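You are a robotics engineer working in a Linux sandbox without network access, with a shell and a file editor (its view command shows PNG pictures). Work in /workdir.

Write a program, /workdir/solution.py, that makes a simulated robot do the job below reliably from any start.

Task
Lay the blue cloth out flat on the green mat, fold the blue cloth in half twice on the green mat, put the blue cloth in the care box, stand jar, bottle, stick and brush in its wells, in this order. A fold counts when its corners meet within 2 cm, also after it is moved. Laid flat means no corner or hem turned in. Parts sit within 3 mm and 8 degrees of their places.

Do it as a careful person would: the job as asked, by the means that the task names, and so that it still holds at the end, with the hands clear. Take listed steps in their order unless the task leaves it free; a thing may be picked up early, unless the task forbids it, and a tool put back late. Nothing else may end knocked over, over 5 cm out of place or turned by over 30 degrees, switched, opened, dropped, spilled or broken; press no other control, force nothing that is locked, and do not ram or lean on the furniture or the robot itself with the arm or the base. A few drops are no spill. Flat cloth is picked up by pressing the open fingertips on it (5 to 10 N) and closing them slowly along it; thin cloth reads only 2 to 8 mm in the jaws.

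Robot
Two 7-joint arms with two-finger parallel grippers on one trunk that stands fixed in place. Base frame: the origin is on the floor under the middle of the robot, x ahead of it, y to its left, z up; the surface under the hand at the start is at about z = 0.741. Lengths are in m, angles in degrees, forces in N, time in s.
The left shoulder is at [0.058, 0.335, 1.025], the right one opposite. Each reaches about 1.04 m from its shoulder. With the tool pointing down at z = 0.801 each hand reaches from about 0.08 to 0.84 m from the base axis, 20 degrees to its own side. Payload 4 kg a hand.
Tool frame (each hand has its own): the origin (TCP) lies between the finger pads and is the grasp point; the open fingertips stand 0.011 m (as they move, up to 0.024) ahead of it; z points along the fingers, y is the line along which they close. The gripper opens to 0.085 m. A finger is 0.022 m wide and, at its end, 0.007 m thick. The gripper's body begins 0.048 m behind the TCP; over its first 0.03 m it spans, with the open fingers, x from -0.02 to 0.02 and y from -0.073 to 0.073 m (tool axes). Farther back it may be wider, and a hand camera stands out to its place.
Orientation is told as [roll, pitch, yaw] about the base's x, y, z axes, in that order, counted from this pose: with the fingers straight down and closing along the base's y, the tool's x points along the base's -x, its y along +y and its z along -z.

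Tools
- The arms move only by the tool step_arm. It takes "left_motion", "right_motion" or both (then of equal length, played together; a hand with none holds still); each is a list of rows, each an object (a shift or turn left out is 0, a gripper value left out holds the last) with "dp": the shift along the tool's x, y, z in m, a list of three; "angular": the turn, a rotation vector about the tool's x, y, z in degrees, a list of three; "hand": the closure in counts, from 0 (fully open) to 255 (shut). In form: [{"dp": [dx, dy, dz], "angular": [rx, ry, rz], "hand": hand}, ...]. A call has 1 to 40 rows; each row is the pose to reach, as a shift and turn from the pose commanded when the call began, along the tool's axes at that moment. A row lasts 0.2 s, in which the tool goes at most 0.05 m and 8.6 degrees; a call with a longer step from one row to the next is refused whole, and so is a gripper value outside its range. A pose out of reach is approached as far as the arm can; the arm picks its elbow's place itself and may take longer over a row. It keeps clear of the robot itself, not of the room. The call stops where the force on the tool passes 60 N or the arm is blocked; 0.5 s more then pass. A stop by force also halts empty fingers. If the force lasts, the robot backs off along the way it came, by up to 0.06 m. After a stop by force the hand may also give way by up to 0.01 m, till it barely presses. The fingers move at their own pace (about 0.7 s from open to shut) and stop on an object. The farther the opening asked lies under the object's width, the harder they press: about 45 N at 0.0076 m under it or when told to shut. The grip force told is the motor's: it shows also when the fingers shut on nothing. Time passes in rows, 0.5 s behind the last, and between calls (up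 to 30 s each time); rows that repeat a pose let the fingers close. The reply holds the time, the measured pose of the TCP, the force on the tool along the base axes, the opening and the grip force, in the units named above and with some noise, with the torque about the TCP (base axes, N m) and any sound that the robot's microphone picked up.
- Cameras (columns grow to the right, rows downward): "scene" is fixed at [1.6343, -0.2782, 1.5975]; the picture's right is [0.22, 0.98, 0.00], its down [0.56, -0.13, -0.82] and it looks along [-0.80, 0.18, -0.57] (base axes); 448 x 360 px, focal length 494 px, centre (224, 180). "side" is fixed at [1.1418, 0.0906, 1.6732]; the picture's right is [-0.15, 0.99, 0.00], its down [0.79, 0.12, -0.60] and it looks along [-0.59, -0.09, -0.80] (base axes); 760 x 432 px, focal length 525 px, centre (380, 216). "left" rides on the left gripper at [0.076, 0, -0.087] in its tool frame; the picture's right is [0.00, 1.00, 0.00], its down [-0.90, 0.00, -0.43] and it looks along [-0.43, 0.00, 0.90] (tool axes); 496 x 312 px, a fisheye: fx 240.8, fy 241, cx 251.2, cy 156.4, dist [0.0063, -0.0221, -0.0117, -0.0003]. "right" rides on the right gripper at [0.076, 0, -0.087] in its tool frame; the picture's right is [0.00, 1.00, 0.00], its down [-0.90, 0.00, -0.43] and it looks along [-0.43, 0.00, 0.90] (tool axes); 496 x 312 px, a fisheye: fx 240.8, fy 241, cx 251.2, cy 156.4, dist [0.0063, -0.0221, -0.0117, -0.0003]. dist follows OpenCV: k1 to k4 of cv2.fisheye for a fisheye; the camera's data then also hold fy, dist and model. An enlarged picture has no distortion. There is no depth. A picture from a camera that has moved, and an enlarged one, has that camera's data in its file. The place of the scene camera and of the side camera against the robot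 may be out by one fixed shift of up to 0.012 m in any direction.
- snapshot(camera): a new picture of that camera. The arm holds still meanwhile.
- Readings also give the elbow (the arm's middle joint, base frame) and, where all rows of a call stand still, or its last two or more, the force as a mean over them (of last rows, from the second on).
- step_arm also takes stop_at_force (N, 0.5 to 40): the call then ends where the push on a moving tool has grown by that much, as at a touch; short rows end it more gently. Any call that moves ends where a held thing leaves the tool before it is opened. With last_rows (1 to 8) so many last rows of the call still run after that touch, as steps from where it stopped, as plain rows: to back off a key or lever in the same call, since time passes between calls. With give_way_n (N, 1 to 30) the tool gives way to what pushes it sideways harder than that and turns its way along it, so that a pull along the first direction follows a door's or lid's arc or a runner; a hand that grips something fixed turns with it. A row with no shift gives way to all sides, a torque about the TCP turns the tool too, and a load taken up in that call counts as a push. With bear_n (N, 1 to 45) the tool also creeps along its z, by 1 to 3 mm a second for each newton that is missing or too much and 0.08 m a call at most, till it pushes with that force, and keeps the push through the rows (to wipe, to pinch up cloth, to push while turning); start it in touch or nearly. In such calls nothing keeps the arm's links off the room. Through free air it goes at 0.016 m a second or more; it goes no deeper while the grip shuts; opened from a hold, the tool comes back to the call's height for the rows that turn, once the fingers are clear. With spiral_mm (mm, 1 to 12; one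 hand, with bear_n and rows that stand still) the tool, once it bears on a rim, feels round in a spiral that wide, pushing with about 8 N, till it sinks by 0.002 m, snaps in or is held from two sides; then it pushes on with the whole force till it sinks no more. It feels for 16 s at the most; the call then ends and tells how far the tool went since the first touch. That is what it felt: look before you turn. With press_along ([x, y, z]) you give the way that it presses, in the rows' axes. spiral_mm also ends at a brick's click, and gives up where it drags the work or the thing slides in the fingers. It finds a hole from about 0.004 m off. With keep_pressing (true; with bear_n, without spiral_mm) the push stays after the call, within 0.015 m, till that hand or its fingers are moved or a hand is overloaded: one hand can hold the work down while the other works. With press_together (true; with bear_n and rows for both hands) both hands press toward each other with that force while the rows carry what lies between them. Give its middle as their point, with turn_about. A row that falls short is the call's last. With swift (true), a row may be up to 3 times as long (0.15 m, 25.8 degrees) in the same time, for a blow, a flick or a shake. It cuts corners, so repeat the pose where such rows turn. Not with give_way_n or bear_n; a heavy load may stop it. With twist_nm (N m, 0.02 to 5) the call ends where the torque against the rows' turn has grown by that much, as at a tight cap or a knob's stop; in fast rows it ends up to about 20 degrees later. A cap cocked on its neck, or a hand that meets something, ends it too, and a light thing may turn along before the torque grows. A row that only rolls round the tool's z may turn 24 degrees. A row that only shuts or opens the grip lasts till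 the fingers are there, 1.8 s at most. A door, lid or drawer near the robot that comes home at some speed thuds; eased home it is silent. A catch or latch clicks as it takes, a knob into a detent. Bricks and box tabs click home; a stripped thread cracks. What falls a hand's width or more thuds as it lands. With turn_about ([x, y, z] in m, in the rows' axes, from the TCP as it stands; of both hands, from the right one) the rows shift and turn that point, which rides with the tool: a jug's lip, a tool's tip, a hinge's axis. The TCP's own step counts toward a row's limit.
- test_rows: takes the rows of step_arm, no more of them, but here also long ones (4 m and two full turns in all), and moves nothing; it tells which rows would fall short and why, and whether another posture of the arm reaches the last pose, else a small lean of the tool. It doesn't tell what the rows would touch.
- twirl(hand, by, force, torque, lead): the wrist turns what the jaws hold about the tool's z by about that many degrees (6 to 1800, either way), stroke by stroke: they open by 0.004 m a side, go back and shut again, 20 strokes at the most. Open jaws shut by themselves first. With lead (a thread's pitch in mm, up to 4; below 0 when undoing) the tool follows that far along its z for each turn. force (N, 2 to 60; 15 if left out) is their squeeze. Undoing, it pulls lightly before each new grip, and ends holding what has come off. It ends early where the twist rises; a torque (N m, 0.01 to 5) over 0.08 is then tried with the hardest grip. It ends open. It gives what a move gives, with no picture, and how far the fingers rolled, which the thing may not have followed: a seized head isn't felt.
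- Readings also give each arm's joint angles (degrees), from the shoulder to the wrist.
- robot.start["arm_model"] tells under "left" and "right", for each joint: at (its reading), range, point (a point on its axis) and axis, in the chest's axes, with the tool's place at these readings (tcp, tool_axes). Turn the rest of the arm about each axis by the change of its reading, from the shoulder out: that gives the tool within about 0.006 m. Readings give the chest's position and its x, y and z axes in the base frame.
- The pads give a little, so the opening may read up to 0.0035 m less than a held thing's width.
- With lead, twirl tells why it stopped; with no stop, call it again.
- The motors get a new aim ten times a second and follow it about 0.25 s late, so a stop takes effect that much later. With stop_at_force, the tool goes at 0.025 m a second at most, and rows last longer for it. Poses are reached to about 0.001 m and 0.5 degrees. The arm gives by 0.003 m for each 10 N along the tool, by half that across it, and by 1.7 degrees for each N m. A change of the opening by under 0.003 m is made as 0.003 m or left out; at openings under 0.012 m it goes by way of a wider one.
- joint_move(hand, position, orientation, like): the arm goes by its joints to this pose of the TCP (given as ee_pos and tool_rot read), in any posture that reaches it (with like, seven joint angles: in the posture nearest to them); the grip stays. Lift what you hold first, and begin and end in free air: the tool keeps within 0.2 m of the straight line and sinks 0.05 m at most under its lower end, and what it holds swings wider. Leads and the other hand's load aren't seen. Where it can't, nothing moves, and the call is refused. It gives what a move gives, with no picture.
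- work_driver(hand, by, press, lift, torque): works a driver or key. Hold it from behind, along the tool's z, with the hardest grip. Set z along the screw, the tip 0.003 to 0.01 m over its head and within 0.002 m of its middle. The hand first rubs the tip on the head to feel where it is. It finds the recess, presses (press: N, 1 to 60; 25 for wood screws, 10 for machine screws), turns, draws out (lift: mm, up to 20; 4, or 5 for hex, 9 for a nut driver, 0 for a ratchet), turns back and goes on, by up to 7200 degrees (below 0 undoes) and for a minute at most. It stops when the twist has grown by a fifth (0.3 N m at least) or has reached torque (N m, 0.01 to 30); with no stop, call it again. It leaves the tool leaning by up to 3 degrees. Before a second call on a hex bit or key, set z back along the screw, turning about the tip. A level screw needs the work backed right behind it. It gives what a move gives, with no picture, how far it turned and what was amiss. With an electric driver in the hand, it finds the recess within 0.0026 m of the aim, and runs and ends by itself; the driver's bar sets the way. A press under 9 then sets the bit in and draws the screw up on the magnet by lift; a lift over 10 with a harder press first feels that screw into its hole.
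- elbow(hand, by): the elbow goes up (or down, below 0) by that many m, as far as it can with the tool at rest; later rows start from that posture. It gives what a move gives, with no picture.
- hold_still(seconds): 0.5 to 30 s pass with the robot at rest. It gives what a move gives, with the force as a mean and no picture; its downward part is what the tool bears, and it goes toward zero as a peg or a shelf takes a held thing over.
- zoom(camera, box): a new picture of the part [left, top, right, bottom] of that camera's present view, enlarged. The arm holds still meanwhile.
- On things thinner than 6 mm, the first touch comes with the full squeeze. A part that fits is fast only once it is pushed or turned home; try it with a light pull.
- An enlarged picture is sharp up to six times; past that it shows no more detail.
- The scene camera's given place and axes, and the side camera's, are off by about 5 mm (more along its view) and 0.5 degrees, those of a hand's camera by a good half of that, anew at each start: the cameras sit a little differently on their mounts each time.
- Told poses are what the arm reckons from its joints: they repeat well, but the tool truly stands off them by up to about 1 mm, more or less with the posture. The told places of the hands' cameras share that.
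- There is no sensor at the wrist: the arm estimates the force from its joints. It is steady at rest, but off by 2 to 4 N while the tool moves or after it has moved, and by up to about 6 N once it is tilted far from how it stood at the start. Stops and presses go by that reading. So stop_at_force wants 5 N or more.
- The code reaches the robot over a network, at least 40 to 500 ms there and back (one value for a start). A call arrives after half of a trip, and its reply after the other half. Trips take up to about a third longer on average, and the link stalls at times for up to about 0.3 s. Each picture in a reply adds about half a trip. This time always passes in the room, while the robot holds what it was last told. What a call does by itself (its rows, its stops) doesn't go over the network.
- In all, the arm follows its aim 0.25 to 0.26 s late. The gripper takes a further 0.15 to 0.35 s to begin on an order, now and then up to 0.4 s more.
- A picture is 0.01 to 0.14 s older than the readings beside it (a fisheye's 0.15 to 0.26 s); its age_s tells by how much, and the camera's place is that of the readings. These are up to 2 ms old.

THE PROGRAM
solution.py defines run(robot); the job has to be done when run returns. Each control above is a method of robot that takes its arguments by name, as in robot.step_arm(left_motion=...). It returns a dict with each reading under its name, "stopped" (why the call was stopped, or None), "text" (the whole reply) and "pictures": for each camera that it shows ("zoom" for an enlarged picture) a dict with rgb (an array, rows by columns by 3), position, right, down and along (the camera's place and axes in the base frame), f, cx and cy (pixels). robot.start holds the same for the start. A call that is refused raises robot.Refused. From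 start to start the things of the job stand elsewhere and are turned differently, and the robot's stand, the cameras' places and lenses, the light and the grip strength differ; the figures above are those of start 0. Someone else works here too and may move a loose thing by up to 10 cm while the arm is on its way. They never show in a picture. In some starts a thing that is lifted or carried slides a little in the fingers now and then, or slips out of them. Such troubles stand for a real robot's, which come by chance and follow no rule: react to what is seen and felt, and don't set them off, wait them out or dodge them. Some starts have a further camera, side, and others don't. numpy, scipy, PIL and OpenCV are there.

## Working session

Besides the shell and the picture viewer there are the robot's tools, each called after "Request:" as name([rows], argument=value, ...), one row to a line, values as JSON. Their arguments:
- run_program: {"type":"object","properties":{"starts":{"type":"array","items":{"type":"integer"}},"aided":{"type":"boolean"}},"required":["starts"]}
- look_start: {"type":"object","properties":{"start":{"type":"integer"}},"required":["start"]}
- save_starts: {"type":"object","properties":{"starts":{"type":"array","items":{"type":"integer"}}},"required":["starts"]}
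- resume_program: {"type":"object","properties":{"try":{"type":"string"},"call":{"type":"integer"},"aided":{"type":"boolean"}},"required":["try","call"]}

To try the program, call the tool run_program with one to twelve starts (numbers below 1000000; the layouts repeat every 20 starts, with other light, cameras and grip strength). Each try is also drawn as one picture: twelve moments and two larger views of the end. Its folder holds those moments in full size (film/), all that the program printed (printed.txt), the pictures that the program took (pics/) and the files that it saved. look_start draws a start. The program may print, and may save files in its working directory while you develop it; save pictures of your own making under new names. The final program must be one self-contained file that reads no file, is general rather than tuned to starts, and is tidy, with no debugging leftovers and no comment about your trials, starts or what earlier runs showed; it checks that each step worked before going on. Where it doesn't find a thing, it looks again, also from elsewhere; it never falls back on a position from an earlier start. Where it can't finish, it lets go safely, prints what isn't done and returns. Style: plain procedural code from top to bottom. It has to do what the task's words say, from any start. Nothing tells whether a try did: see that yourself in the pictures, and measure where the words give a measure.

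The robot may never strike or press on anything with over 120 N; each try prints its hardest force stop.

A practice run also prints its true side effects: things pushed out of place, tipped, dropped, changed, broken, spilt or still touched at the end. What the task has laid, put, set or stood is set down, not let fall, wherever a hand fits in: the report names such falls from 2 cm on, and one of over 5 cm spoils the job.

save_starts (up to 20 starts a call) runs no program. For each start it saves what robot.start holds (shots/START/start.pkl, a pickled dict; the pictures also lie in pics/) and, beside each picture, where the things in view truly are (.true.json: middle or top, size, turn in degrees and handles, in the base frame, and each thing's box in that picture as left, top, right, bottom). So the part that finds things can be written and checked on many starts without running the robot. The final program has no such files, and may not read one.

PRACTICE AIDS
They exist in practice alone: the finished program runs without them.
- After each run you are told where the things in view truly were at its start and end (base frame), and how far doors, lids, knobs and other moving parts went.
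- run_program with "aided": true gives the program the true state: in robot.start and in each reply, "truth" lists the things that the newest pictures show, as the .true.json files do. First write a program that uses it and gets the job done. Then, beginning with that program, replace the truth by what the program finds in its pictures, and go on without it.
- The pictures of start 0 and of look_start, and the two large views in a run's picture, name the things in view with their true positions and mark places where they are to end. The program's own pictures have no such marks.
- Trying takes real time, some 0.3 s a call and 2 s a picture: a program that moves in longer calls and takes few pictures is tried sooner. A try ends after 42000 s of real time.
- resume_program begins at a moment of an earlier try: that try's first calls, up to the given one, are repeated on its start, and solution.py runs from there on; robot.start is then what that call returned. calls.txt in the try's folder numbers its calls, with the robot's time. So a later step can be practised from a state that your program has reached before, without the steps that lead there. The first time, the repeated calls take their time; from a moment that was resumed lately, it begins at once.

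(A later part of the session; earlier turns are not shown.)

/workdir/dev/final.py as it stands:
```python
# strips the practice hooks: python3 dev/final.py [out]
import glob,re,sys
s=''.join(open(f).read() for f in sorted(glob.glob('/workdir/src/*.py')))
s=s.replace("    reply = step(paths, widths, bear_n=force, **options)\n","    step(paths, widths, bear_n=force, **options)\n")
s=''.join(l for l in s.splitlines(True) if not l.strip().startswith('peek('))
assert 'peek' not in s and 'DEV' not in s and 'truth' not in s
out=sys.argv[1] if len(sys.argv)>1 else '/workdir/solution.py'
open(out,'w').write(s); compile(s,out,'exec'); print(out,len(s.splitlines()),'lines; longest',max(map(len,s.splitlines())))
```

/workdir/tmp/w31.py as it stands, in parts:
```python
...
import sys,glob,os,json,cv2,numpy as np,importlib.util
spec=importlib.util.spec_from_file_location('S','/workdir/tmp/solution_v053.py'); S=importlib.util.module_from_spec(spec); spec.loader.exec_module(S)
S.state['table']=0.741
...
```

```bash
cd /workdir; python3 dev/final.py; python3 -m py_compile solution.py && wc -l solution.py; awk 'length>120' solution.py | head; grep -c peek solution.py; diff tmp/solution_v064.py solution.py; cp solution.py tmp/solution_v065.py; rm -rf tmp/src_v065; cp -r src tmp/src_v065
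```

```text
/workdir/solution.py 1975 lines; longest 120
1975 solution.py
0
1339a1340,1349
> def evenly_lit(view):
>     """The view with its colours scaled so that the table's wood in it has its usual tint."""
>     image = tints(view[::4, ::4])
>     wood = likeness(image, 'wood') > 0.25
>     if wood.mean() < 0.08:
>         return view
>     redder, greener, _ = np.median(image[wood], axis=0) - np.mean(SHADES['wood'], axis=0)
>     return view * np.exp(np.float32([-redder / 2, 0, greener / 2]))
> 
> 
1387c1397
<     return np.min([ahead + 0.212, 0.38 - ahead, 0.505 - abs(aside)], axis=0)
---
>     return np.min([ahead + 0.212, 0.353 - ahead, 0.505 - abs(aside)], axis=0)
1407c1417
<     maps = band_maps(plan(pic, places), name)
---
>     maps = band_maps(evenly_lit(plan(pic, places)), name)
1429c1439
<                 fits.append((merit.max(), place, turn))
---
>                 fits.append((merit.max() - 0.08 * (turn is not None and from_edge(place) < 0.006), place, turn))
1791c1801
<     for _ in range(20):
---
>     for _ in range(30):
1793c1803
<             note_things(*look_round(hint, searches), 0.25, 0.47 if searches < 6 else 0.4)
---
>             note_things(*look_round(hint, searches), 0.3, 0.47 if searches < 6 else 0.4)
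```

Request:
run_program(starts=[275,271,272,273,276,277,278,282,283,295,284,289])

```text
start 275: the program ran to its end; ended at 502 s after 238 calls; force stops 0; side effects: none; picture: runs/065_start275/film.png
truly, at the start (base frame, m): blue cloth middle [0.668, 0.289, 0.757], its own corners [[0.546, 0.298, 0.741], [0.644, 0.286, 0.741], [0.815, 0.35, 0.741], [0.64, 0.223, 0.741]], 27% lying open; green mat top [0.51, 0.0, 0.741], turned -90.0 degrees; care box top [0.515, -0.345, 0.746], turned -90.0 degrees; polish jar middle [0.366, 0.423, 0.763], turned 30.0 degrees; dip bottle middle [0.473, 0.307, 0.777], turned -124.0 degrees; rouge stick middle [0.307, 0.346, 0.769], turned -153.0 degrees; dusting brush middle [0.32, 0.244, 0.777], turned -41.0 degrees; walnut care box middle [0.48, -0.345, 0.755], turned -90.0 degrees
truly, at the end (base frame, m): blue cloth middle [0.519, -0.343, 0.749], its own corners [[0.602, -0.271, 0.748], [0.596, -0.273, 0.749], [0.592, -0.282, 0.747], [0.597, -0.275, 0.747]], 26% lying open; green mat top [0.51, 0.0, 0.741], turned -90.0 degrees; care box top [0.516, -0.345, 0.746], turned -90.0 degrees; polish jar middle [0.376, -0.272, 0.773], turned 27.0 degrees; dip bottle middle [0.376, -0.331, 0.787], turned -123.0 degrees; rouge stick middle [0.376, -0.382, 0.779], turned -153.0 degrees; dusting brush middle [0.376, -0.426, 0.787], turned -42.0 degrees; walnut care box middle [0.48, -0.345, 0.755], turned -90.0 degrees

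start 271: the program ran to its end; ended at 437 s after 239 calls; force stops 0; side effects: none; picture: runs/065_start271/film.png
truly, at the start (base frame, m): blue cloth middle [0.699, 0.183, 0.76], its own corners [[0.586, 0.22, 0.741], [0.677, 0.184, 0.741], [0.845, 0.201, 0.741], [0.656, 0.139, 0.743]], 25% lying open; green mat top [0.56, -0.05, 0.741], turned -90.0 degrees; care box top [0.565, -0.395, 0.746], turned -90.0 degrees; polish jar middle [0.408, 0.33, 0.763], turned 129.0 degrees; dip bottle middle [0.427, 0.212, 0.777], turned 164.0 degrees; rouge stick middle [0.569, 0.233, 0.769], turned -92.0 degrees; dusting brush middle [0.404, 0.267, 0.777], turned 176.0 degrees; walnut care box middle [0.53, -0.395, 0.755], turned -90.0 degrees
truly, at the end (base frame, m): blue cloth middle [0.566, -0.392, 0.749], its own corners [[0.646, -0.316, 0.751], [0.632, -0.317, 0.75], [0.64, -0.322, 0.747], [0.639, -0.318, 0.748]], 27% lying open; green mat top [0.56, -0.05, 0.741], turned -90.0 degrees; care box top [0.566, -0.395, 0.746], turned -90.0 degrees; polish jar middle [0.426, -0.323, 0.773], turned 130.0 degrees; dip bottle middle [0.427, -0.382, 0.787], turned 165.0 degrees; rouge stick middle [0.427, -0.433, 0.779], turned -93.0 degrees; dusting brush middle [0.427, -0.478, 0.787], turned 176.0 degrees; walnut care box middle [0.53, -0.395, 0.755], turned -90.0 degrees

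start 272: the program ran to its end; ended at 692 s after 330 calls; force stops 0; side effects: none; picture: runs/065_start272/film.png
truly, at the start (base frame, m): blue cloth middle [0.713, 0.323, 0.759], its own corners [[0.598, 0.373, 0.741], [0.691, 0.337, 0.74], [0.861, 0.322, 0.741], [0.672, 0.295, 0.741]], 27% lying open; green mat top [0.61, 0.0, 0.741], turned -90.0 degrees; care box top [0.615, -0.345, 0.746], turned -90.0 degrees; polish jar middle [0.488, 0.265, 0.763], turned -58.0 degrees; dip bottle middle [0.478, 0.441, 0.777], turned 162.0 degrees; rouge stick middle [0.429, 0.347, 0.769], turned -129.0 degrees; dusting brush middle [0.505, 0.332, 0.777], turned -176.0 degrees
truly, at the end (base frame, m): blue cloth middle [0.624, -0.357, 0.749], its own corners [[0.712, -0.29, 0.749], [0.699, -0.291, 0.758], [0.704, -0.291, 0.747], [0.706, -0.29, 0.748]], 26% lying open; green mat top [0.61, 0.0, 0.741], turned -90.0 degrees; care box top [0.615, -0.345, 0.746], turned -90.0 degrees; polish jar middle [0.476, -0.272, 0.773], turned -62.0 degrees; dip bottle middle [0.476, -0.332, 0.787], turned 169.0 degrees; rouge stick middle [0.476, -0.382, 0.779], turned -134.0 degrees; dusting brush middle [0.475, -0.426, 0.787], turned -176.0 degrees; walnut care box middle [0.58, -0.345, 0.755], turned -90.0 degrees

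start 273: the program ran to its end; ended at 501 s after 257 calls; force stops 0; side effects: none; picture: runs/065_start273/film.png
truly, at the start (base frame, m): blue cloth middle [0.749, 0.252, 0.758], its own corners [[0.657, 0.335, 0.748], [0.724, 0.258, 0.74], [0.906, 0.21, 0.741], [0.673, 0.228, 0.744]], 30% lying open; green mat top [0.61, 0.0, 0.741], turned -90.0 degrees; care box top [0.615, -0.345, 0.746], turned -90.0 degrees; polish jar middle [0.689, 0.389, 0.763], turned -101.0 degrees; dip bottle middle [0.574, 0.257, 0.777], turned 81.0 degrees; rouge stick middle [0.492, 0.294, 0.769], turned -165.0 degrees; dusting brush middle [0.451, 0.439, 0.777], turned 69.0 degrees; walnut care box middle [0.58, -0.345, 0.755], turned -90.0 degrees
truly, at the end (base frame, m): blue cloth middle [0.615, -0.34, 0.749], its own corners [[0.693, -0.264, 0.748], [0.681, -0.266, 0.749], [0.689, -0.269, 0.747], [0.687, -0.266, 0.747]], 27% lying open; green mat top [0.61, 0.0, 0.741], turned -90.0 degrees; care box top [0.616, -0.345, 0.746], turned -90.0 degrees; polish jar middle [0.476, -0.273, 0.773], turned -100.0 degrees; dip bottle middle [0.476, -0.332, 0.787], turned 81.0 degrees; rouge stick middle [0.477, -0.383, 0.779], turned -166.0 degrees; dusting brush middle [0.476, -0.427, 0.787], turned 68.0 degrees; walnut care box middle [0.58, -0.345, 0.755], turned -90.0 degrees

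start 276: the program ran to its end; ended at 458 s after 250 calls; force stops 0; side effects: none; picture: runs/065_start276/film.png
truly, at the start (base frame, m): blue cloth middle [0.63, 0.254, 0.762], its own corners [[0.535, 0.315, 0.741], [0.631, 0.268, 0.741], [0.769, 0.227, 0.741], [0.576, 0.26, 0.768]], 21% lying open; green mat top [0.51, -0.05, 0.741], turned -90.0 degrees; care box top [0.515, -0.395, 0.746], turned -90.0 degrees; polish jar middle [0.454, 0.294, 0.763], turned -1.0 degrees; dip bottle middle [0.498, 0.218, 0.777], turned 175.0 degrees; rouge stick middle [0.495, 0.349, 0.769], turned 155.0 degrees; dusting brush middle [0.365, 0.316, 0.777], turned 23.0 degrees; walnut care box middle [0.48, -0.395, 0.755], turned -90.0 degrees
truly, at the end (base frame, m): blue cloth middle [0.518, -0.39, 0.749], its own corners [[0.598, -0.316, 0.748], [0.585, -0.317, 0.749], [0.595, -0.322, 0.747], [0.592, -0.318, 0.747]], 27% lying open; green mat top [0.51, -0.05, 0.741], turned -90.0 degrees; care box top [0.515, -0.395, 0.746], turned -90.0 degrees; polish jar middle [0.376, -0.323, 0.773], turned -1.0 degrees; dip bottle middle [0.377, -0.383, 0.787], turned 175.0 degrees; rouge stick middle [0.377, -0.432, 0.779], turned 155.0 degrees; dusting brush middle [0.376, -0.478, 0.787], turned 23.0 degrees; walnut care box middle [0.48, -0.395, 0.755], turned -90.0 degrees

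start 277: the program ran to its end; ended at 579 s after 245 calls; force stops 0; side effects: none; picture: runs/065_start277/film.png
truly, at the start (base frame, m): blue cloth middle [0.613, 0.266, 0.759], its own corners [[0.501, 0.292, 0.741], [0.598, 0.26, 0.741], [0.76, 0.239, 0.741], [0.581, 0.205, 0.742]], 25% lying open; green mat top [0.51, 0.0, 0.741], turned -90.0 degrees; care box top [0.515, -0.345, 0.746], turned -90.0 degrees; polish jar middle [0.437, 0.299, 0.763], turned 124.0 degrees; dip bottle middle [0.368, 0.442, 0.777], turned 24.0 degrees; rouge stick middle [0.33, 0.316, 0.769], turned -4.0 degrees; dusting brush middle [0.459, 0.395, 0.777], turned 49.0 degrees; walnut care box middle [0.48, -0.345, 0.755], turned -90.0 degrees
truly, at the end (base frame, m): blue cloth middle [0.515, -0.341, 0.749], its own corners [[0.594, -0.266, 0.753], [0.581, -0.268, 0.751], [0.592, -0.272, 0.747], [0.591, -0.268, 0.748]], 27% lying open; green mat top [0.51, 0.0, 0.741], turned -90.0 degrees; care box top [0.516, -0.345, 0.746], turned -90.0 degrees; polish jar middle [0.377, -0.272, 0.773], turned 123.0 degrees; dip bottle middle [0.377, -0.332, 0.787], turned 24.0 degrees; rouge stick middle [0.376, -0.382, 0.779], turned -3.0 degrees; dusting brush middle [0.376, -0.427, 0.787], turned 48.0 degrees; walnut care box middle [0.48, -0.345, 0.755], turned -90.0 degrees

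start 278: the program ran to its end; ended at 881 s after 443 calls; force stops 0; side effects: none; picture: runs/065_start278/film.png
truly, at the start (base frame, m): blue cloth middle [0.674, 0.253, 0.756], its own corners [[0.553, 0.274, 0.741], [0.65, 0.244, 0.741], [0.796, 0.306, 0.741], [0.668, 0.153, 0.741]], 27% lying open; green mat top [0.56, -0.1, 0.741], turned -90.0 degrees; care box top [0.565, -0.445, 0.746], turned -90.0 degrees; polish jar middle [0.523, 0.321, 0.763], turned 146.0 degrees; dip bottle middle [0.53, 0.16, 0.777], turned 143.0 degrees; rouge stick middle [0.449, 0.273, 0.769], turned 174.0 degrees; dusting brush middle [0.38, 0.194, 0.777], turned -115.0 degrees; walnut care box middle [0.53, -0.445, 0.755], turned -90.0 degrees
truly, at the end (base frame, m): blue cloth middle [0.568, -0.443, 0.751], its own corners [[0.641, -0.368, 0.755], [0.631, -0.372, 0.747], [0.637, -0.369, 0.747], [0.64, -0.369, 0.754]], 26% lying open; green mat top [0.56, -0.1, 0.741], turned -90.0 degrees; care box top [0.565, -0.445, 0.746], turned -90.0 degrees; polish jar middle [0.425, -0.374, 0.773], turned 146.0 degrees; dip bottle middle [0.425, -0.432, 0.787], turned 142.0 degrees; rouge stick middle [0.425, -0.483, 0.779], turned 173.0 degrees; dusting brush middle [0.426, -0.528, 0.787], turned -116.0 degrees; walnut care box middle [0.53, -0.445, 0.755], turned -90.0 degrees

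start 282: the program ran to its end; ended at 2407 s after 1044 calls; force stops 0; side effects: none; picture: runs/065_start282/film.png
truly, at the start (base frame, m): blue cloth middle [0.689, 0.199, 0.759], its own corners [[0.575, 0.231, 0.741], [0.663, 0.201, 0.74], [0.842, 0.229, 0.741], [0.653, 0.122, 0.741]], 28% lying open; green mat top [0.56, -0.1, 0.741], turned -90.0 degrees; care box top [0.565, -0.445, 0.746], turned -90.0 degrees; polish jar middle [0.515, 0.188, 0.763], turned 91.0 degrees; dip bottle middle [0.401, 0.339, 0.777], turned 24.0 degrees; rouge stick middle [0.5, 0.245, 0.769], turned 130.0 degrees; dusting brush middle [0.446, 0.227, 0.777], turned -143.0 degrees; walnut care box middle [0.53, -0.445, 0.755], turned -90.0 degrees
truly, at the end (base frame, m): blue cloth middle [0.544, -0.078, 0.743], its own corners [[0.398, -0.235, 0.742], [0.7, -0.214, 0.753], [0.696, 0.08, 0.744], [0.404, 0.06, 0.742]], 97% lying open; green mat top [0.56, -0.1, 0.741], turned -90.0 degrees; care box top [0.565, -0.445, 0.746], turned -90.0 degrees; polish jar middle [0.515, 0.188, 0.763], turned 91.0 degrees; dip bottle middle [0.401, 0.339, 0.777], turned 24.0 degrees; rouge stick middle [0.5, 0.245, 0.769], turned 130.0 degrees; dusting brush middle [0.446, 0.227, 0.777], turned -143.0 degrees; walnut care box middle [0.53, -0.445, 0.755], turned -90.0 degrees
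Stopped: the cloth could not be laid flat. Not in the box: blue cloth, jar, bottle, stick, brush.

start 283: the program ran to its end; ended at 597 s after 304 calls; force stops 0; side effects: none; picture: runs/065_start283/film.png
truly, at the start (base frame, m): blue cloth middle [0.662, 0.196, 0.76], its own corners [[0.535, 0.237, 0.743], [0.641, 0.211, 0.741], [0.783, 0.225, 0.741], [0.626, 0.105, 0.742]], 28% lying open; green mat top [0.56, -0.05, 0.741], turned -90.0 degrees; care box top [0.565, -0.395, 0.746], turned -90.0 degrees; polish jar middle [0.419, 0.383, 0.763], turned 174.0 degrees; dip bottle middle [0.533, 0.378, 0.777], turned 17.0 degrees; rouge stick middle [0.445, 0.229, 0.769], turned 25.0 degrees; dusting brush middle [0.377, 0.237, 0.777], turned -53.0 degrees; walnut care box middle [0.53, -0.395, 0.755], turned -90.0 degrees
truly, at the end (base frame, m): blue cloth middle [0.568, -0.393, 0.749], its own corners [[0.645, -0.317, 0.753], [0.631, -0.322, 0.757], [0.644, -0.323, 0.747], [0.642, -0.321, 0.748]], 26% lying open; green mat top [0.56, -0.05, 0.741], turned -90.0 degrees; care box top [0.566, -0.395, 0.746], turned -90.0 degrees; polish jar middle [0.427, -0.324, 0.773], turned 173.0 degrees; dip bottle middle [0.427, -0.383, 0.787], turned 11.0 degrees; rouge stick middle [0.427, -0.433, 0.779], turned 27.0 degrees; dusting brush middle [0.426, -0.479, 0.787], turned -87.0 degrees; walnut care box middle [0.53, -0.395, 0.755], turned -90.0 degrees

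start 295: the program ran to its end; ended at 801 s after 408 calls; force stops 0; side effects: none; picture: runs/065_start295/film.png
truly, at the start (base frame, m): blue cloth middle [0.669, 0.289, 0.757], its own corners [[0.546, 0.298, 0.741], [0.644, 0.286, 0.741], [0.816, 0.35, 0.741], [0.64, 0.222, 0.741]], 27% lying open; green mat top [0.51, 0.0, 0.741], turned -90.0 degrees; care box top [0.515, -0.345, 0.746], turned -90.0 degrees; polish jar middle [0.366, 0.422, 0.763], turned 30.0 degrees; dip bottle middle [0.473, 0.307, 0.777], turned -124.0 degrees; rouge stick middle [0.308, 0.346, 0.769], turned -153.0 degrees; dusting brush middle [0.321, 0.244, 0.777], turned -41.0 degrees; walnut care box middle [0.48, -0.345, 0.755], turned -90.0 degrees
truly, at the end (base frame, m): blue cloth middle [0.515, -0.34, 0.749], its own corners [[0.587, -0.266, 0.749], [0.582, -0.265, 0.75], [0.588, -0.27, 0.747], [0.587, -0.266, 0.748]], 27% lying open; green mat top [0.51, 0.0, 0.741], turned -90.0 degrees; care box top [0.515, -0.345, 0.746], turned -90.0 degrees; polish jar middle [0.376, -0.274, 0.773], turned 30.0 degrees; dip bottle middle [0.376, -0.332, 0.787], turned -123.0 degrees; rouge stick middle [0.376, -0.383, 0.779], turned -152.0 degrees; dusting brush middle [0.376, -0.427, 0.787], turned -41.0 degrees; walnut care box middle [0.48, -0.345, 0.755], turned -90.0 degrees

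start 284: the program ran to its end; ended at 595 s after 274 calls; force stops 0; side effects: none; picture: runs/065_start284/film.png
truly, at the start (base frame, m): blue cloth middle [0.75, 0.194, 0.758], its own corners [[0.631, 0.23, 0.741], [0.715, 0.162, 0.741], [0.896, 0.226, 0.741], [0.72, 0.146, 0.741]], 27% lying open; green mat top [0.61, -0.1, 0.741], turned -90.0 degrees; care box top [0.615, -0.445, 0.746], turned -90.0 degrees; polish jar middle [0.516, 0.341, 0.763], turned 37.0 degrees; dip bottle middle [0.445, 0.187, 0.777], turned -8.0 degrees; rouge stick middle [0.426, 0.27, 0.769], turned -151.0 degrees; dusting brush middle [0.559, 0.205, 0.777], turned 16.0 degrees; walnut care box middle [0.58, -0.445, 0.755], turned -90.0 degrees
truly, at the end (base frame, m): blue cloth middle [0.613, -0.442, 0.749], its own corners [[0.692, -0.366, 0.751], [0.679, -0.37, 0.754], [0.689, -0.374, 0.747], [0.686, -0.368, 0.749]], 26% lying open; green mat top [0.61, -0.1, 0.741], turned -90.0 degrees; care box top [0.616, -0.445, 0.746], turned -90.0 degrees; polish jar middle [0.477, -0.375, 0.773], turned 37.0 degrees; dip bottle middle [0.477, -0.433, 0.787], turned -9.0 degrees; rouge stick middle [0.477, -0.483, 0.779], turned -152.0 degrees; dusting brush middle [0.476, -0.528, 0.787], turned 15.0 degrees; walnut care box middle [0.58, -0.445, 0.755], turned -90.0 degrees

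start 289: the program ran to its end; ended at 427 s after 225 calls; force stops 0; side effects: none; picture: runs/065_start289/film.png
truly, at the start (base frame, m): blue cloth middle [0.734, 0.141, 0.758], its own corners [[0.625, 0.186, 0.741], [0.713, 0.167, 0.74], [0.871, 0.124, 0.741], [0.707, 0.061, 0.743]], 24% lying open; green mat top [0.61, -0.15, 0.741], turned -90.0 degrees; care box top [0.615, -0.495, 0.746], turned -90.0 degrees; polish jar middle [0.52, 0.123, 0.763], turned -129.0 degrees; dip bottle middle [0.481, 0.259, 0.777], turned 50.0 degrees; rouge stick middle [0.434, 0.146, 0.769], turned 85.0 degrees; dusting brush middle [0.629, 0.244, 0.777], turned 178.0 degrees
truly, at the end (base frame, m): blue cloth middle [0.617, -0.491, 0.749], its own corners [[0.695, -0.415, 0.749], [0.682, -0.419, 0.749], [0.693, -0.421, 0.747], [0.691, -0.417, 0.747]], 27% lying open; green mat top [0.61, -0.15, 0.741], turned -90.0 degrees; care box top [0.616, -0.495, 0.746], turned -90.0 degrees; polish jar middle [0.477, -0.423, 0.773], turned -129.0 degrees; dip bottle middle [0.477, -0.483, 0.787], turned 50.0 degrees; rouge stick middle [0.477, -0.533, 0.779], turned 84.0 degrees; dusting brush middle [0.476, -0.578, 0.787], turned 179.0 degrees; walnut care box middle [0.58, -0.495, 0.755], turned -90.0 degrees
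```

```bash
cd /workdir; cat src/j_run.py; sed -i 's#tmp/solution_v053.py#tmp/solution_v065.py#' tmp/w31.py; python3 tmp/w31.py 65
```

```text
# ---------------------------------------------------------------- the job

def folded(cloth, times, tolerance=0.02):
    """Whether the outline is that of the cloth folded so many times."""
    if times == 0:
        return lies_flat(cloth, 0.021)
    sides = side_lengths(facing(cloth)) - HEM / 2 * np.array([2, 1, 2, 1] if times == 1 else [1] * 4)
    return np.abs(sides).max() < tolerance and missing(cloth).max() < tolerance - 0.004


def lies_stowed(cloth):
    """Whether the folded cloth lies within the walls of its compartment."""
    middle, out = compartment()
    return folded(cloth, 2) and np.abs((cloth['outline'] - middle) @ np.array([out, square_to(out)]).T).max() < 0.106


def fetch_back(cloth):
    """Pinch up a cloth that lies badly in or on the box and bring it back to the mat; tells whether it had to."""
    for attempt in range(3):
        middle, out = compartment()
        if cloth['outline'][:, 1].min() > middle[1] + 0.11:
            return attempt > 0
        place = well_inside(cloth, middle if ground(cloth['middle']) else cloth['middle'], 0.03 + 0.01 * attempt)
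        q = touch_pose(RIGHT, place, angle(out))
        if q is not None and pinch({RIGHT: shifted(q, 0, 0, ground(place))}):
            go(RIGHT, reaching(RIGHT, above(place, 0.36), angle(out)), speed=0.1)
        let_go()
        cloth = look_at_cloth()
    return True


def look_after(radius):
    """Let go of the cloth and look how it lies."""
    let_go()
    cloth = look_at_cloth(radius=radius)
    peek('cloth', cloth); peek('quarter', above(state['cloth']), 0.14); peek('say', 'FOLDS', radius, cloth_truth(), corner_truth(45 * (radius < 0.2)))
    return cloth


def make_double(cloth, leeway):
    """Fold the flat cloth once; gives it as it lies then, and whether its corners meet."""
    for _ in range(3):
        fold_once(cloth)
        cloth = look_after(0.21)
        if not folded(cloth, 0):
            break
    return cloth, folded(cloth, 1, 0.02 + leeway) and corners_apart(cloth, 0, (1, 2)) < 0.009 + 2 * leeway


def make_quarter(cloth):
    """Fold the doubled cloth again; gives it as it lies then, and whether its corners meet."""
    for _ in range(2):
        before = cloth['middle']
        fold_twice(cloth)
        cloth = look_after(0.15)
        if not folded(cloth, 1) or norm(cloth['middle'] - before) < 0.02:
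            break
    return cloth, folded(cloth, 2) and corners_apart(cloth, 45, [1]) < MEETING


def box_cloth(cloth):
    """Put the twice folded cloth in the box; gives it as it lies then, and whether it lies well."""
    for attempt in range(3):
        stow_cloth(cloth, attempt)
        cloth = look_after(0.16)
        if ground(cloth['middle']):
            return cloth, lies_stowed(cloth) and corners_apart(cloth, angle(compartment()[1]) + 90, [1]) < MEETING
        if not (folded(cloth, 2) and corners_apart(cloth, 45, [1]) < MEETING):
            break
    return cloth, False


def put_cloth_away():
    """Lay the cloth flat, fold it twice and stow it; open it again and begin anew where a step has spoilt it."""
    for attempt in range(9):
        cloth, good = make_double(spread_cloth(doubled=attempt > 0), min(0.002 * attempt, 0.004))
        if good:
            cloth, good = make_quarter(cloth)
        if good:
            cloth, good = box_cloth(cloth)
        if good:
            state['stowed'] = True
            return
        peek('say', 'REDO', cloth['area'])
        if not fetch_back(cloth) and cloth['area'] < 0.38 * HEM ** 2:
            undo_second_fold(cloth)
    raise Trouble('the cloth could not be folded and stowed')


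def withdraw():
    """Set down what the hands hold and take them clear of the work."""
    for hand in HANDS:
        if laden(hand) and reading(hand, 'grip_force') > 5:
            go(hand, shifted(pose(hand), 0, 0, state['table'] - pose(hand)[2]), speed=0.025, stop_at_force=6)
            set_grip([hand], reading(hand, 'grip_width') + 0.012)
            lift([hand], 0.08)
    let_go()
    travel({hand: rest_pose(hand) for hand in HANDS}, grip={hand: FULL for hand in HANDS})


def run(robot):
    begin(robot)
    try:
        survey_mat()
        survey_box()
        find_cloth()
        put_cloth_away()
        fill_wells()
    except (Trouble, robot.Refused) as trouble:
        left = [] if state['stowed'] else ['blue cloth']
        left += [name for name in THINGS if name not in state['done']]
        print(f'Stopped: {trouble}. Not in the box: {", ".join(left)}.')
    try:
        withdraw()
    except robot.Refused as refusal:
        print(f'The hands could not be taken clear: {refusal}')
065_start271 031:0.25 044:0.79 063:0.73 072:0.81 081:0.89/t41/2,3,16,1 090:0.99/t13/4,2,6,2 105:0.51 133:0.26 147:0.27 149:0.26
065_start272 029:0.26 042:0.64 052:0.71 074:0.72 083:0.78 091:0.85 100:0.95/t24/2,2,6,2 109:0.99/t15/1,5,5,1 123:0.51 145:0.48 149:0.48 152:0.48 154:0.48 171:0.75 179:0.85 187:0.96/t23/3,6,7,2 195:0.98/t13/3,7,5,3 208:0.51 236:0.27 249:0.26 251:0.26
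065_start273 030:0.30 043:0.73 063:0.67 072:0.74 081:0.80 092:0.88/t62/4,8,1,3 100:0.97/t31/5,7,2,3 111:1.01/t16/5,4,7,2 127:0.52 155:0.27 168:0.27 170:0.27
065_start275 029:0.28 042:0.79 062:0.77 071:0.85 080:0.96/t48/6,11,3,3 090:1.02/t15/4,11,6,3 105:0.53 134:0.28 148:0.27 150:0.27
065_start276 026:0.22 039:0.58 049:0.65 070:0.73 079:0.80 088:0.88/t47/4,4,5,2 097:1.00/t14/4,2,8,1 111:0.53 140:0.28 154:0.28 156:0.27
065_start277 031:0.26 044:0.83 064:0.76 073:0.84 082:0.93/t40/1,1,8,2 091:1.04/t10/1,3,5,2 106:0.54 135:0.28 149:0.28 151:0.28
065_start278 030:0.27 044:0.85/t116/10,3,5,4 064:0.75 073:0.83 082:0.92/t47/6,1,14,1 091:1.02/t10/5,2,8,2 100:0.96/t38/4,11,8,12 109:1.02/t11/4,2,9,3 124:0.54 152:0.28 162:0.16 178:0.26 189:0.26 201:0.31 214:0.37 225:0.46 236:0.59 253:0.68 262:0.76 271:0.84 280:0.95/t27/2,6,6,6 296:0.72 304:0.79 311:0.87/t50/7,7,4,11 320:0.97/t20/6,8,4,12 328:0.92/t42/18,7,9,6 337:0.98/t17/6,8,4,6 349:0.53 375:0.28 388:0.27 390:0.26
065_start282 031:0.28 044:0.81 063:0.77 073:0.87/t64/6,4,13,1 085:0.99/t19/7,10,9,2 093:0.99/t18/8,5,5,4 111:0.75 119:0.84 127:0.95/t35/9,9,4,4 135:1.00/t14/5,9,4,4 149:0.52 173:0.49 176:0.49 179:0.49 182:0.49 184:0.49 201:0.76 210:0.87/t55/5,7,7,4 218:0.99/t16/6,5,7,3 226:1.00/t13/7,5,4,5 239:0.52 265:0.27 279:0.20 290:0.21 301:0.24 314:0.23 324:0.38 343:0.37 359:0.38 369:0.30 382:0.35 393:0.38 401:0.43 419:0.50 435:0.39 452:0.39 468:0.73 484:0.64 493:0.70 500:0.79 508:0.85/t66/11,10,17,21 524:0.68 531:0.74 539:0.81 546:0.90/t58/14,10,8,23 553:0.95/t46/10,10,8,11 560:0.94/t42/11,11,9,6 575:0.75 582:0.83 589:0.93/t40/8,21,6,20 597:0.98/t25/7,16,2,20 604:0.98/t22/6,14,3,20 612:0.89/t54/21,15,7,9 620:1.01/t17/6,14,2,18 628:1.00/t21/7,15,2,18 636:0.91/t47/18,15,7,7 644:1.01/t15/6,15,1,17 652:1.00/t15/7,16,1,17 661:0.92/t44/15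,16,7,7 669:1.01/t18/6,15,1,17 684:0.70 691:0.74 698:0.78 705:0.86/t91/19,12,2,8 712:0.92/t46/4,12,1,3 721:0.91/t55/14,14,2,8 729:0.92/t54/12,13,0,3 743:0.75 750:0.83 758:0.94/t43/8,21,13,19 766:0.95/t37/10,19,6,20 773:0.95/t39/8,18,6,20 782:0.87/t62/18,19,5,11 790:0.98/t26/7,18,2,17 798:0.98/t24/6,18,2,16 806:0.91/t47/16,18,9,7 814:1.00/t26/6,17,2,16 821:1.00/t16/7,14,1,16 828:1.01/t18/8,14,1,16 837:0.93/t43/14,14,9,8 845:1.01/t21/7,12,1,17 853:1.01/t20/8,13,1,17 867:0.70 874:0.75 882:0.82 889:0.91/t48/13,11,1,2 896:0.93/t44/4,12,1,1 903:0.92/t41/4,11,1,2 917:0.75 925:0.82 932:0.92/t47/10,21,4,18 940:0.98/t30/10,19,5,18 948:0.99/t20/10,8,2,18 955:0.99/t25/10,10,2,18 963:0.91/t50/24,10,9,6 972:1.01/t15/8,9,1,16 980:0.93/t40/20,9,9,5 988:1.01/t16/9,8,3,16 996:0.93/t40/18,8,9,6 100:1.01/t16/9,6,3,17 101:0.70 102:0.76 103:0.82 104:0.90/t55/7,9,2,4 104:0.91/t43/5,8,4,12 105:0.92/t46/4,7,4,3 106:0.92/t53/5,8,3,5 107:0.76 108:0.85/t67/8,19,5,18 109:0.95/t37/8,21,7,18 109:0.99/t15/9,9,2,17 110:0.90/t46/19,9,8,7
065_start283 031:0.28 044:0.80 064:0.74 073:0.82 082:0.91/t44/4,1,11,3 090:1.00/t9/5,5,5,2 105:0.52 134:0.27 148:0.27 150:0.26 213:0.26 215:0.26 287:0.26 292:0.26
065_start284 031:0.26 045:0.81 065:0.74 074:0.81 083:0.90/t55/3,6,34,1 092:0.99/t33/4,3,30,1 102:0.99/t27/4,3,30,0 119:0.75 128:0.85/t66/2,3,7,5 136:0.95/t34/9,5,7,8 144:0.99/t13/2,5,6,5 158:0.51 185:0.27 198:0.26 200:0.26
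065_start289 030:0.24 044:0.86/t154/15,4,8,1 065:0.75 075:0.83 084:0.93/t45/1,4,14,2 094:1.05/t10/2,3,7,3 109:0.55 138:0.29 152:0.29 154:0.28
065_start295 030:0.27 043:0.79 063:0.73 073:0.79 082:0.87/t54/4,5,10,2 091:0.99/t19/4,4,8,2 100:1.00/t12/4,3,8,2 117:0.52 142:0.49 145:0.49 147:0.49 164:0.75 172:0.87/t51/5,5,6,4 181:0.97/t22/6,6,10,4 189:0.98/t22/7,4,8,3 206:0.72 214:0.78 222:0.87/t53/1,7,7,5 230:0.89/t61/2,8,6,11 245:0.73 253:0.79 260:0.86/t61/5,6,4,10 268:0.94/t50/6,10,3,10 276:0.98/t27/6,10,6,10 284:1.00/t12/5,5,3,9 297:0.51 323:0.27 336:0.26 338:0.26
```

```bash
cd /workdir; cat src/e_spread.py
```

```text
# ---------------------------------------------------------------- laying the cloth flat

FLAP = 0.056            # the cloth is hung from a ridge so far inside a hem


def on_mat(wish, play):
    """The place nearest to the wished one that lies within so much of the mat's middle."""
    return np.clip(wish, state['mat'] - play, state['mat'] + play)


def edge_pose(hand, cloth, place, outward):
    """Pose that pinches on the line from this place along outward, as near to the cloth's edge as it can."""
    places = place + np.outer(np.arange(0.04, -0.08, -0.002), outward)
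    pads = [s * 0.007 * outward + t * (PINCH / 2 + 0.006) * square_to(outward) for s in (-1, 1) for t in (-1, 1)]
    fits = inside(cloth, places[:, None] + pads).min(1) > 0.009
    return touch_pose(hand, places[np.argmax(fits)], angle(outward)) if fits.any() else None


def hem_grip(cloth, hem):
    """Poses that pinch the cloth at both ends of a hem, the way the hem faces once it runs from right to left, and
    whether the pinches raise one ridge along it; None where the hands cannot take it."""
    near = hem[0, 1] > hem[-1, 1]
    ends = dict(zip(HANDS, hem[[0, -1] if near else [-1, 0]]))
    line = along(ends[LEFT] - ends[RIGHT])
    if abs(angle(line) - 90) > 72 or norm(hem[0] - hem[-1]) > HEM + 0.045:
        return None
    inward = square_to(along(hem[-1] - hem[0]))
    poses = {hand: edge_pose(hand, cloth, end + FLAP * inward, SIGN[hand] * line) for hand, end in ends.items()}
    neat = apart(poses) and norm(hem[0] - hem[-1]) > HEM - 0.07 and all(norm(q[4:]) < 16 for q in poses.values())
    if not neat:
        poses = {hand: corner_pose(hand, cloth, end) for hand, end in ends.items()}
    return (poses, unit(180 * near), neat) if apart(poses) else None


def haul_corner(cloth, rank):
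    """A corner of the heap, counted from the one nearest to the mat's middle."""
    corners = [(0, corner) for corner in cloth['outline'][sharpest(turning(cloth['outline'], 5), 45)]]
    corners += [(0.04, end) for _, hem in hems(cloth)[:1] for end in hem[[0, -1]]] or [(0, cloth['outline'][0])]
    return sorted(corners, key=lambda corner: corner[0] + norm(corner[1] - state['mat']))[rank % len(corners)][1]


def haul(cloth, corner, attempt):
    """Press the fingertips on a corner, or pinch it, and drag the cloth by it along a diagonal of the mat."""
    spot = on_mat([0.5, 0], 0.02)
    start = well_inside(cloth, corner, 0.018 + 0.008 * (attempt % 3 == 1))
    diagonal = np.where(spot > start, 1, -1) / np.sqrt(2)
    goal = spot + 0.205 * diagonal
    bend = goal - 0.65 * norm(goal - start) * unit(angle(diagonal) + 0.3 * wrap(angle(diagonal) - angle(goal - start)))
    t = np.linspace(0, 1, int(norm(goal - start) / 0.016) + 3)[:, None]
    track = (1 - t) ** 2 * start + 2 * t * (1 - t) * bend + t ** 2 * goal
    hand = min(HANDS, key=lambda hand: norm(track - shoulder(hand)[:2]).max())
    travel({other_than(hand): rest_pose(other_than(hand))})
    if attempt % 3 == 2 and pinch({hand: corner_pose(hand, cloth, corner)}):
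        go(hand, *[reaching(hand, above(place, 0.015), bearing(hand, place)) for place in track[3:]], speed=0.1)
    elif attempt % 3 < 2 and land({hand: touch_pose(hand, start, bearing(hand, start), 0)}, 0):
        first, last = pose(hand), reaching(hand, above(goal), bearing(hand, goal))
        bear({hand: [np.r_[place, first[2], first[3:] + share * (last - first)[3:]]
                     for place, share in zip(track, t)][-40:]}, None, 6)
    state['cloth'] = spot


def tug(cloth, hem):
    """Where much is turned under close behind one end of the hem, drag that end outward; tells whether it did."""
    corners, outward = quadrangle(cloth), -square_to(along(hem[-1] - hem[0]))
    k = np.argmin(norm(corners - hem[0]))
    behind = norm(corners[[k - 1, k - 2]] - corners[[k, k - 3]])
    if behind.min() > 0.165 or np.ptp(behind) < 0.05:
        return False
    place = well_inside(cloth, hem[-np.argmin(behind)], 0.022)
    hand = LEFT if place[1] > cloth['middle'][1] else RIGHT
    peek('say', 'tug', behind)
    return slide(hand, place, 0.06 * outward, 0.015, 6)


def shake_out(poses, way, neat):
    """Hang the cloth from both ends of a hem and lay it down on the mat, with that hem last."""
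    if not pinch(poses):
        return False
    hold, spot = grasp(keep_lean=neat), on_mat([0.5, 0], 0.02)
    depth = FLAP if neat else 0.038
    length, foot = HEM - depth - 0.007, spot - way * (HEM / 2 + 0.018)
    state.update({'cloth': spot, 'hung by': way, 'hangs': state['hangs'] + 1})
    if not (swing(hold, [np.clip(hold['middle'][0], spot[0] - 0.05, spot[0] + 0.1), spot[1]], 0.2, 90)
            and tauten(hold, HEM - (0.028 if neat else 0.04))
            and carry(hold, (spot - 0.08 * way, length + 0.045, 0), (foot - 0.06 * way, length + 0.025, 0), settle=3)
            and lay(hold, foot, way, length, depth + 0.008 * neat, drag=0)):
        return False
    end, back = hold['middle'], (depth - 0.02) * way
    carry(hold, (end - 0.15 * back, 0.6 * depth, 0), (end - back, 0.012, 0), speed=0.06)
    return True


def spread_fingers(pleats, out):
    """Press the open fingers astride each pleat (its middle, width and slack) and part them; the inner ones stay."""
    width = max(width for _, width, _ in pleats.values())
    heading = {hand: angle(out) + (90 if square_to(out)[1] * SIGN[hand] > 0 else -90) for hand in pleats}
    poses = {hand: touch_pose(hand, place, heading[hand], width, lean=6 * (len(pleats) - 1))
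             for hand, (place, _, _) in pleats.items()}
    if len(poses) == 1:
        travel({hand: rest_pose(hand) for hand in HANDS if hand not in poses})
    if not ((len(poses) == 1 or apart(poses)) and land(poses, width)):
        return False
    widths = {hand: np.interp(range(12), [0, 8], [width, min(width + slack + 0.008, FULL)])
              for hand, (_, _, slack) in pleats.items()}
    opened = {hand: np.r_[width, widths[hand][:-1]] for hand in poses}
    knead(widths, {hand: np.c_[np.outer(gaps - width, out) / 2, tips_ahead(gaps) - tips_ahead(width)]
                   for hand, gaps in opened.items()}, 6)
    lift(poses, 0.05)
    return True


def smooth(cloth, tolerance, way):
    """Open what is left of the pleat behind the hem that faces this way, for as long as that helps."""
    before = np.inf
    for _ in range(7):
        short, ends = threads(cloth)
        half = np.s_[:9] if abs((ends[4, 0] - ends[4, 1]) @ way) > abs((ends[13, 0] - ends[13, 1]) @ way) else np.s_[9:]
        short, tips = short[half], np.array([pair[np.argmax(pair @ way)] for pair in ends[half]])
        if tips[0, 1] < tips[-1, 1]:
            short, tips = short[::-1], tips[::-1]
        peek('say', 'threads', np.round(short * 1000))
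        if short.max() < tolerance or short.mean() > before - 0.002 or cloth['area'] < 0.6 * HEM ** 2:
            break
        before, line = short.mean(), along(tips[0] - tips[-1])
        out = square_to(line) * np.sign(square_to(line) @ way)
        tips[[0, -1]] += np.outer([-0.02, 0.02], line)
        first = int(np.argmax(short))
        second = max((k for k in range(9) if abs(k - first) > 3), key=lambda k: short[k])
        worst = sorted((first, second)) if short[second] > 0.01 else [first]
        chosen = (2, 6) if short[[2, 6]].min() > tolerance else worst
        pleats = {}
        for hand, k in zip(HANDS if len(chosen) == 2 or tips[first, 1] > 0 else [RIGHT], chosen):
            inner = pleat_on(cloth, tips[k], out) + 0.004
            outer = max(inner - 0.03 - short[k] / 3, 0.014)
            inner = max(inner, outer + 0.035)
            pleats[hand] = tips[k] - (inner + outer) / 2 * out, inner - outer, short[k]
        peek('say', 'stretch', chosen, [np.round([(tips[k] - p[0]) @ out, p[1]], 3).tolist() for k, p in zip(chosen, pleats.values())])
        if not spread_fingers(pleats, out):
            break
        cloth = look_at_cloth()
        peek('cloth', cloth)
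    return cloth


def turn_out(cloth):
    """Draw a blunt corner inward till its tip rolls out, and pull it back by the tip; tells whether there was one."""
    corners, k = quadrangle(cloth), np.argmax(bluntness(cloth))
    corner, out, lack = corners[k], along(corners[k] - corners[k - 2]), max(missing(cloth)[k], 0.013)
    nearly_flat = cloth['area'] > 0.93 * HEM ** 2 and threads(cloth)[0].max() < 2.2 * lack < 0.065
    if bluntness(cloth)[k] < BLUNT or not nearly_flat:
        return False
    hand = LEFT if corner[1] > cloth['middle'][1] else RIGHT
    peek('say', 'turn out', k, bluntness(cloth), cloth_truth())
    if slide(hand, corner - (0.07 + lack) * out, -(0.015 + 1.5 * lack) * out, 0.015, 6):
        place = well_inside(look_at_cloth(), corner - lack * out, 0.016)
        slide(hand, place, corner - 0.022 * out - place, 0.015, 6)
    return True


def spread_cloth(doubled=False):
    """Hang the cloth from its best hem, lay it down and smooth it, till it lies flat on the mat."""
    misses, hauls, tugs, tips, last = 0, 0, 0, 0, (unit(180), False) if doubled else None
    state['hung by'] = np.zeros(2)
    for _ in range(40):
        if state['now']['time'] > PATIENCE:
            break
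        cloth = look_at_cloth()
        peek('cloth', cloth)
        if last is not None and last[1]:
            cloth = smooth(cloth, 0.016, last[0])
        if lies_flat(cloth, min(0.014 + 0.002 * state['hangs'], 0.021)):
            return cloth
        tips = tips + 1 if tips < 3 and turn_out(cloth) else 0
        if tips:
            continue
        ranked = sorted(hems(cloth)[:8],
                        key=lambda hem: 8 * (damage(cloth, hem[1]) + roughness(cloth, hem[1])) - hem[0])
        grips = [(*grip, hem) for _, hem in ranked for grip in [hem_grip(cloth, hem)] if grip]
        grips.sort(key=lambda grip: last is not None and grip[1] @ last[0] > 0)
        ready = norm(cloth['middle'] - state['mat']) < 0.15 and (hauls > 2 or cloth['area'] > 0.4 * HEM ** 2)
        if ready and grips and misses % 4 < 3:
            poses, way, neat, hem = grips[misses // 4 % len(grips)]
            if tugs < hauls and last is None and tug(cloth, hem):
                tugs, last = hauls, (-way, False)
                continue
            peek('say', 'hem', poses[LEFT][:2], poses[RIGHT][:2], way[0], 'neat', neat, misses)
            misses, last = (0, (way, neat)) if shake_out(poses, way, neat) else (misses + 1, None)
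        else:
            peek('say', 'haul')
            haul(cloth, haul_corner(cloth, hauls // 3), hauls)
            misses, hauls, last = misses + (misses % 4 == 3), hauls + 1, None
        let_go()
    raise Trouble('the cloth could not be laid flat')
```

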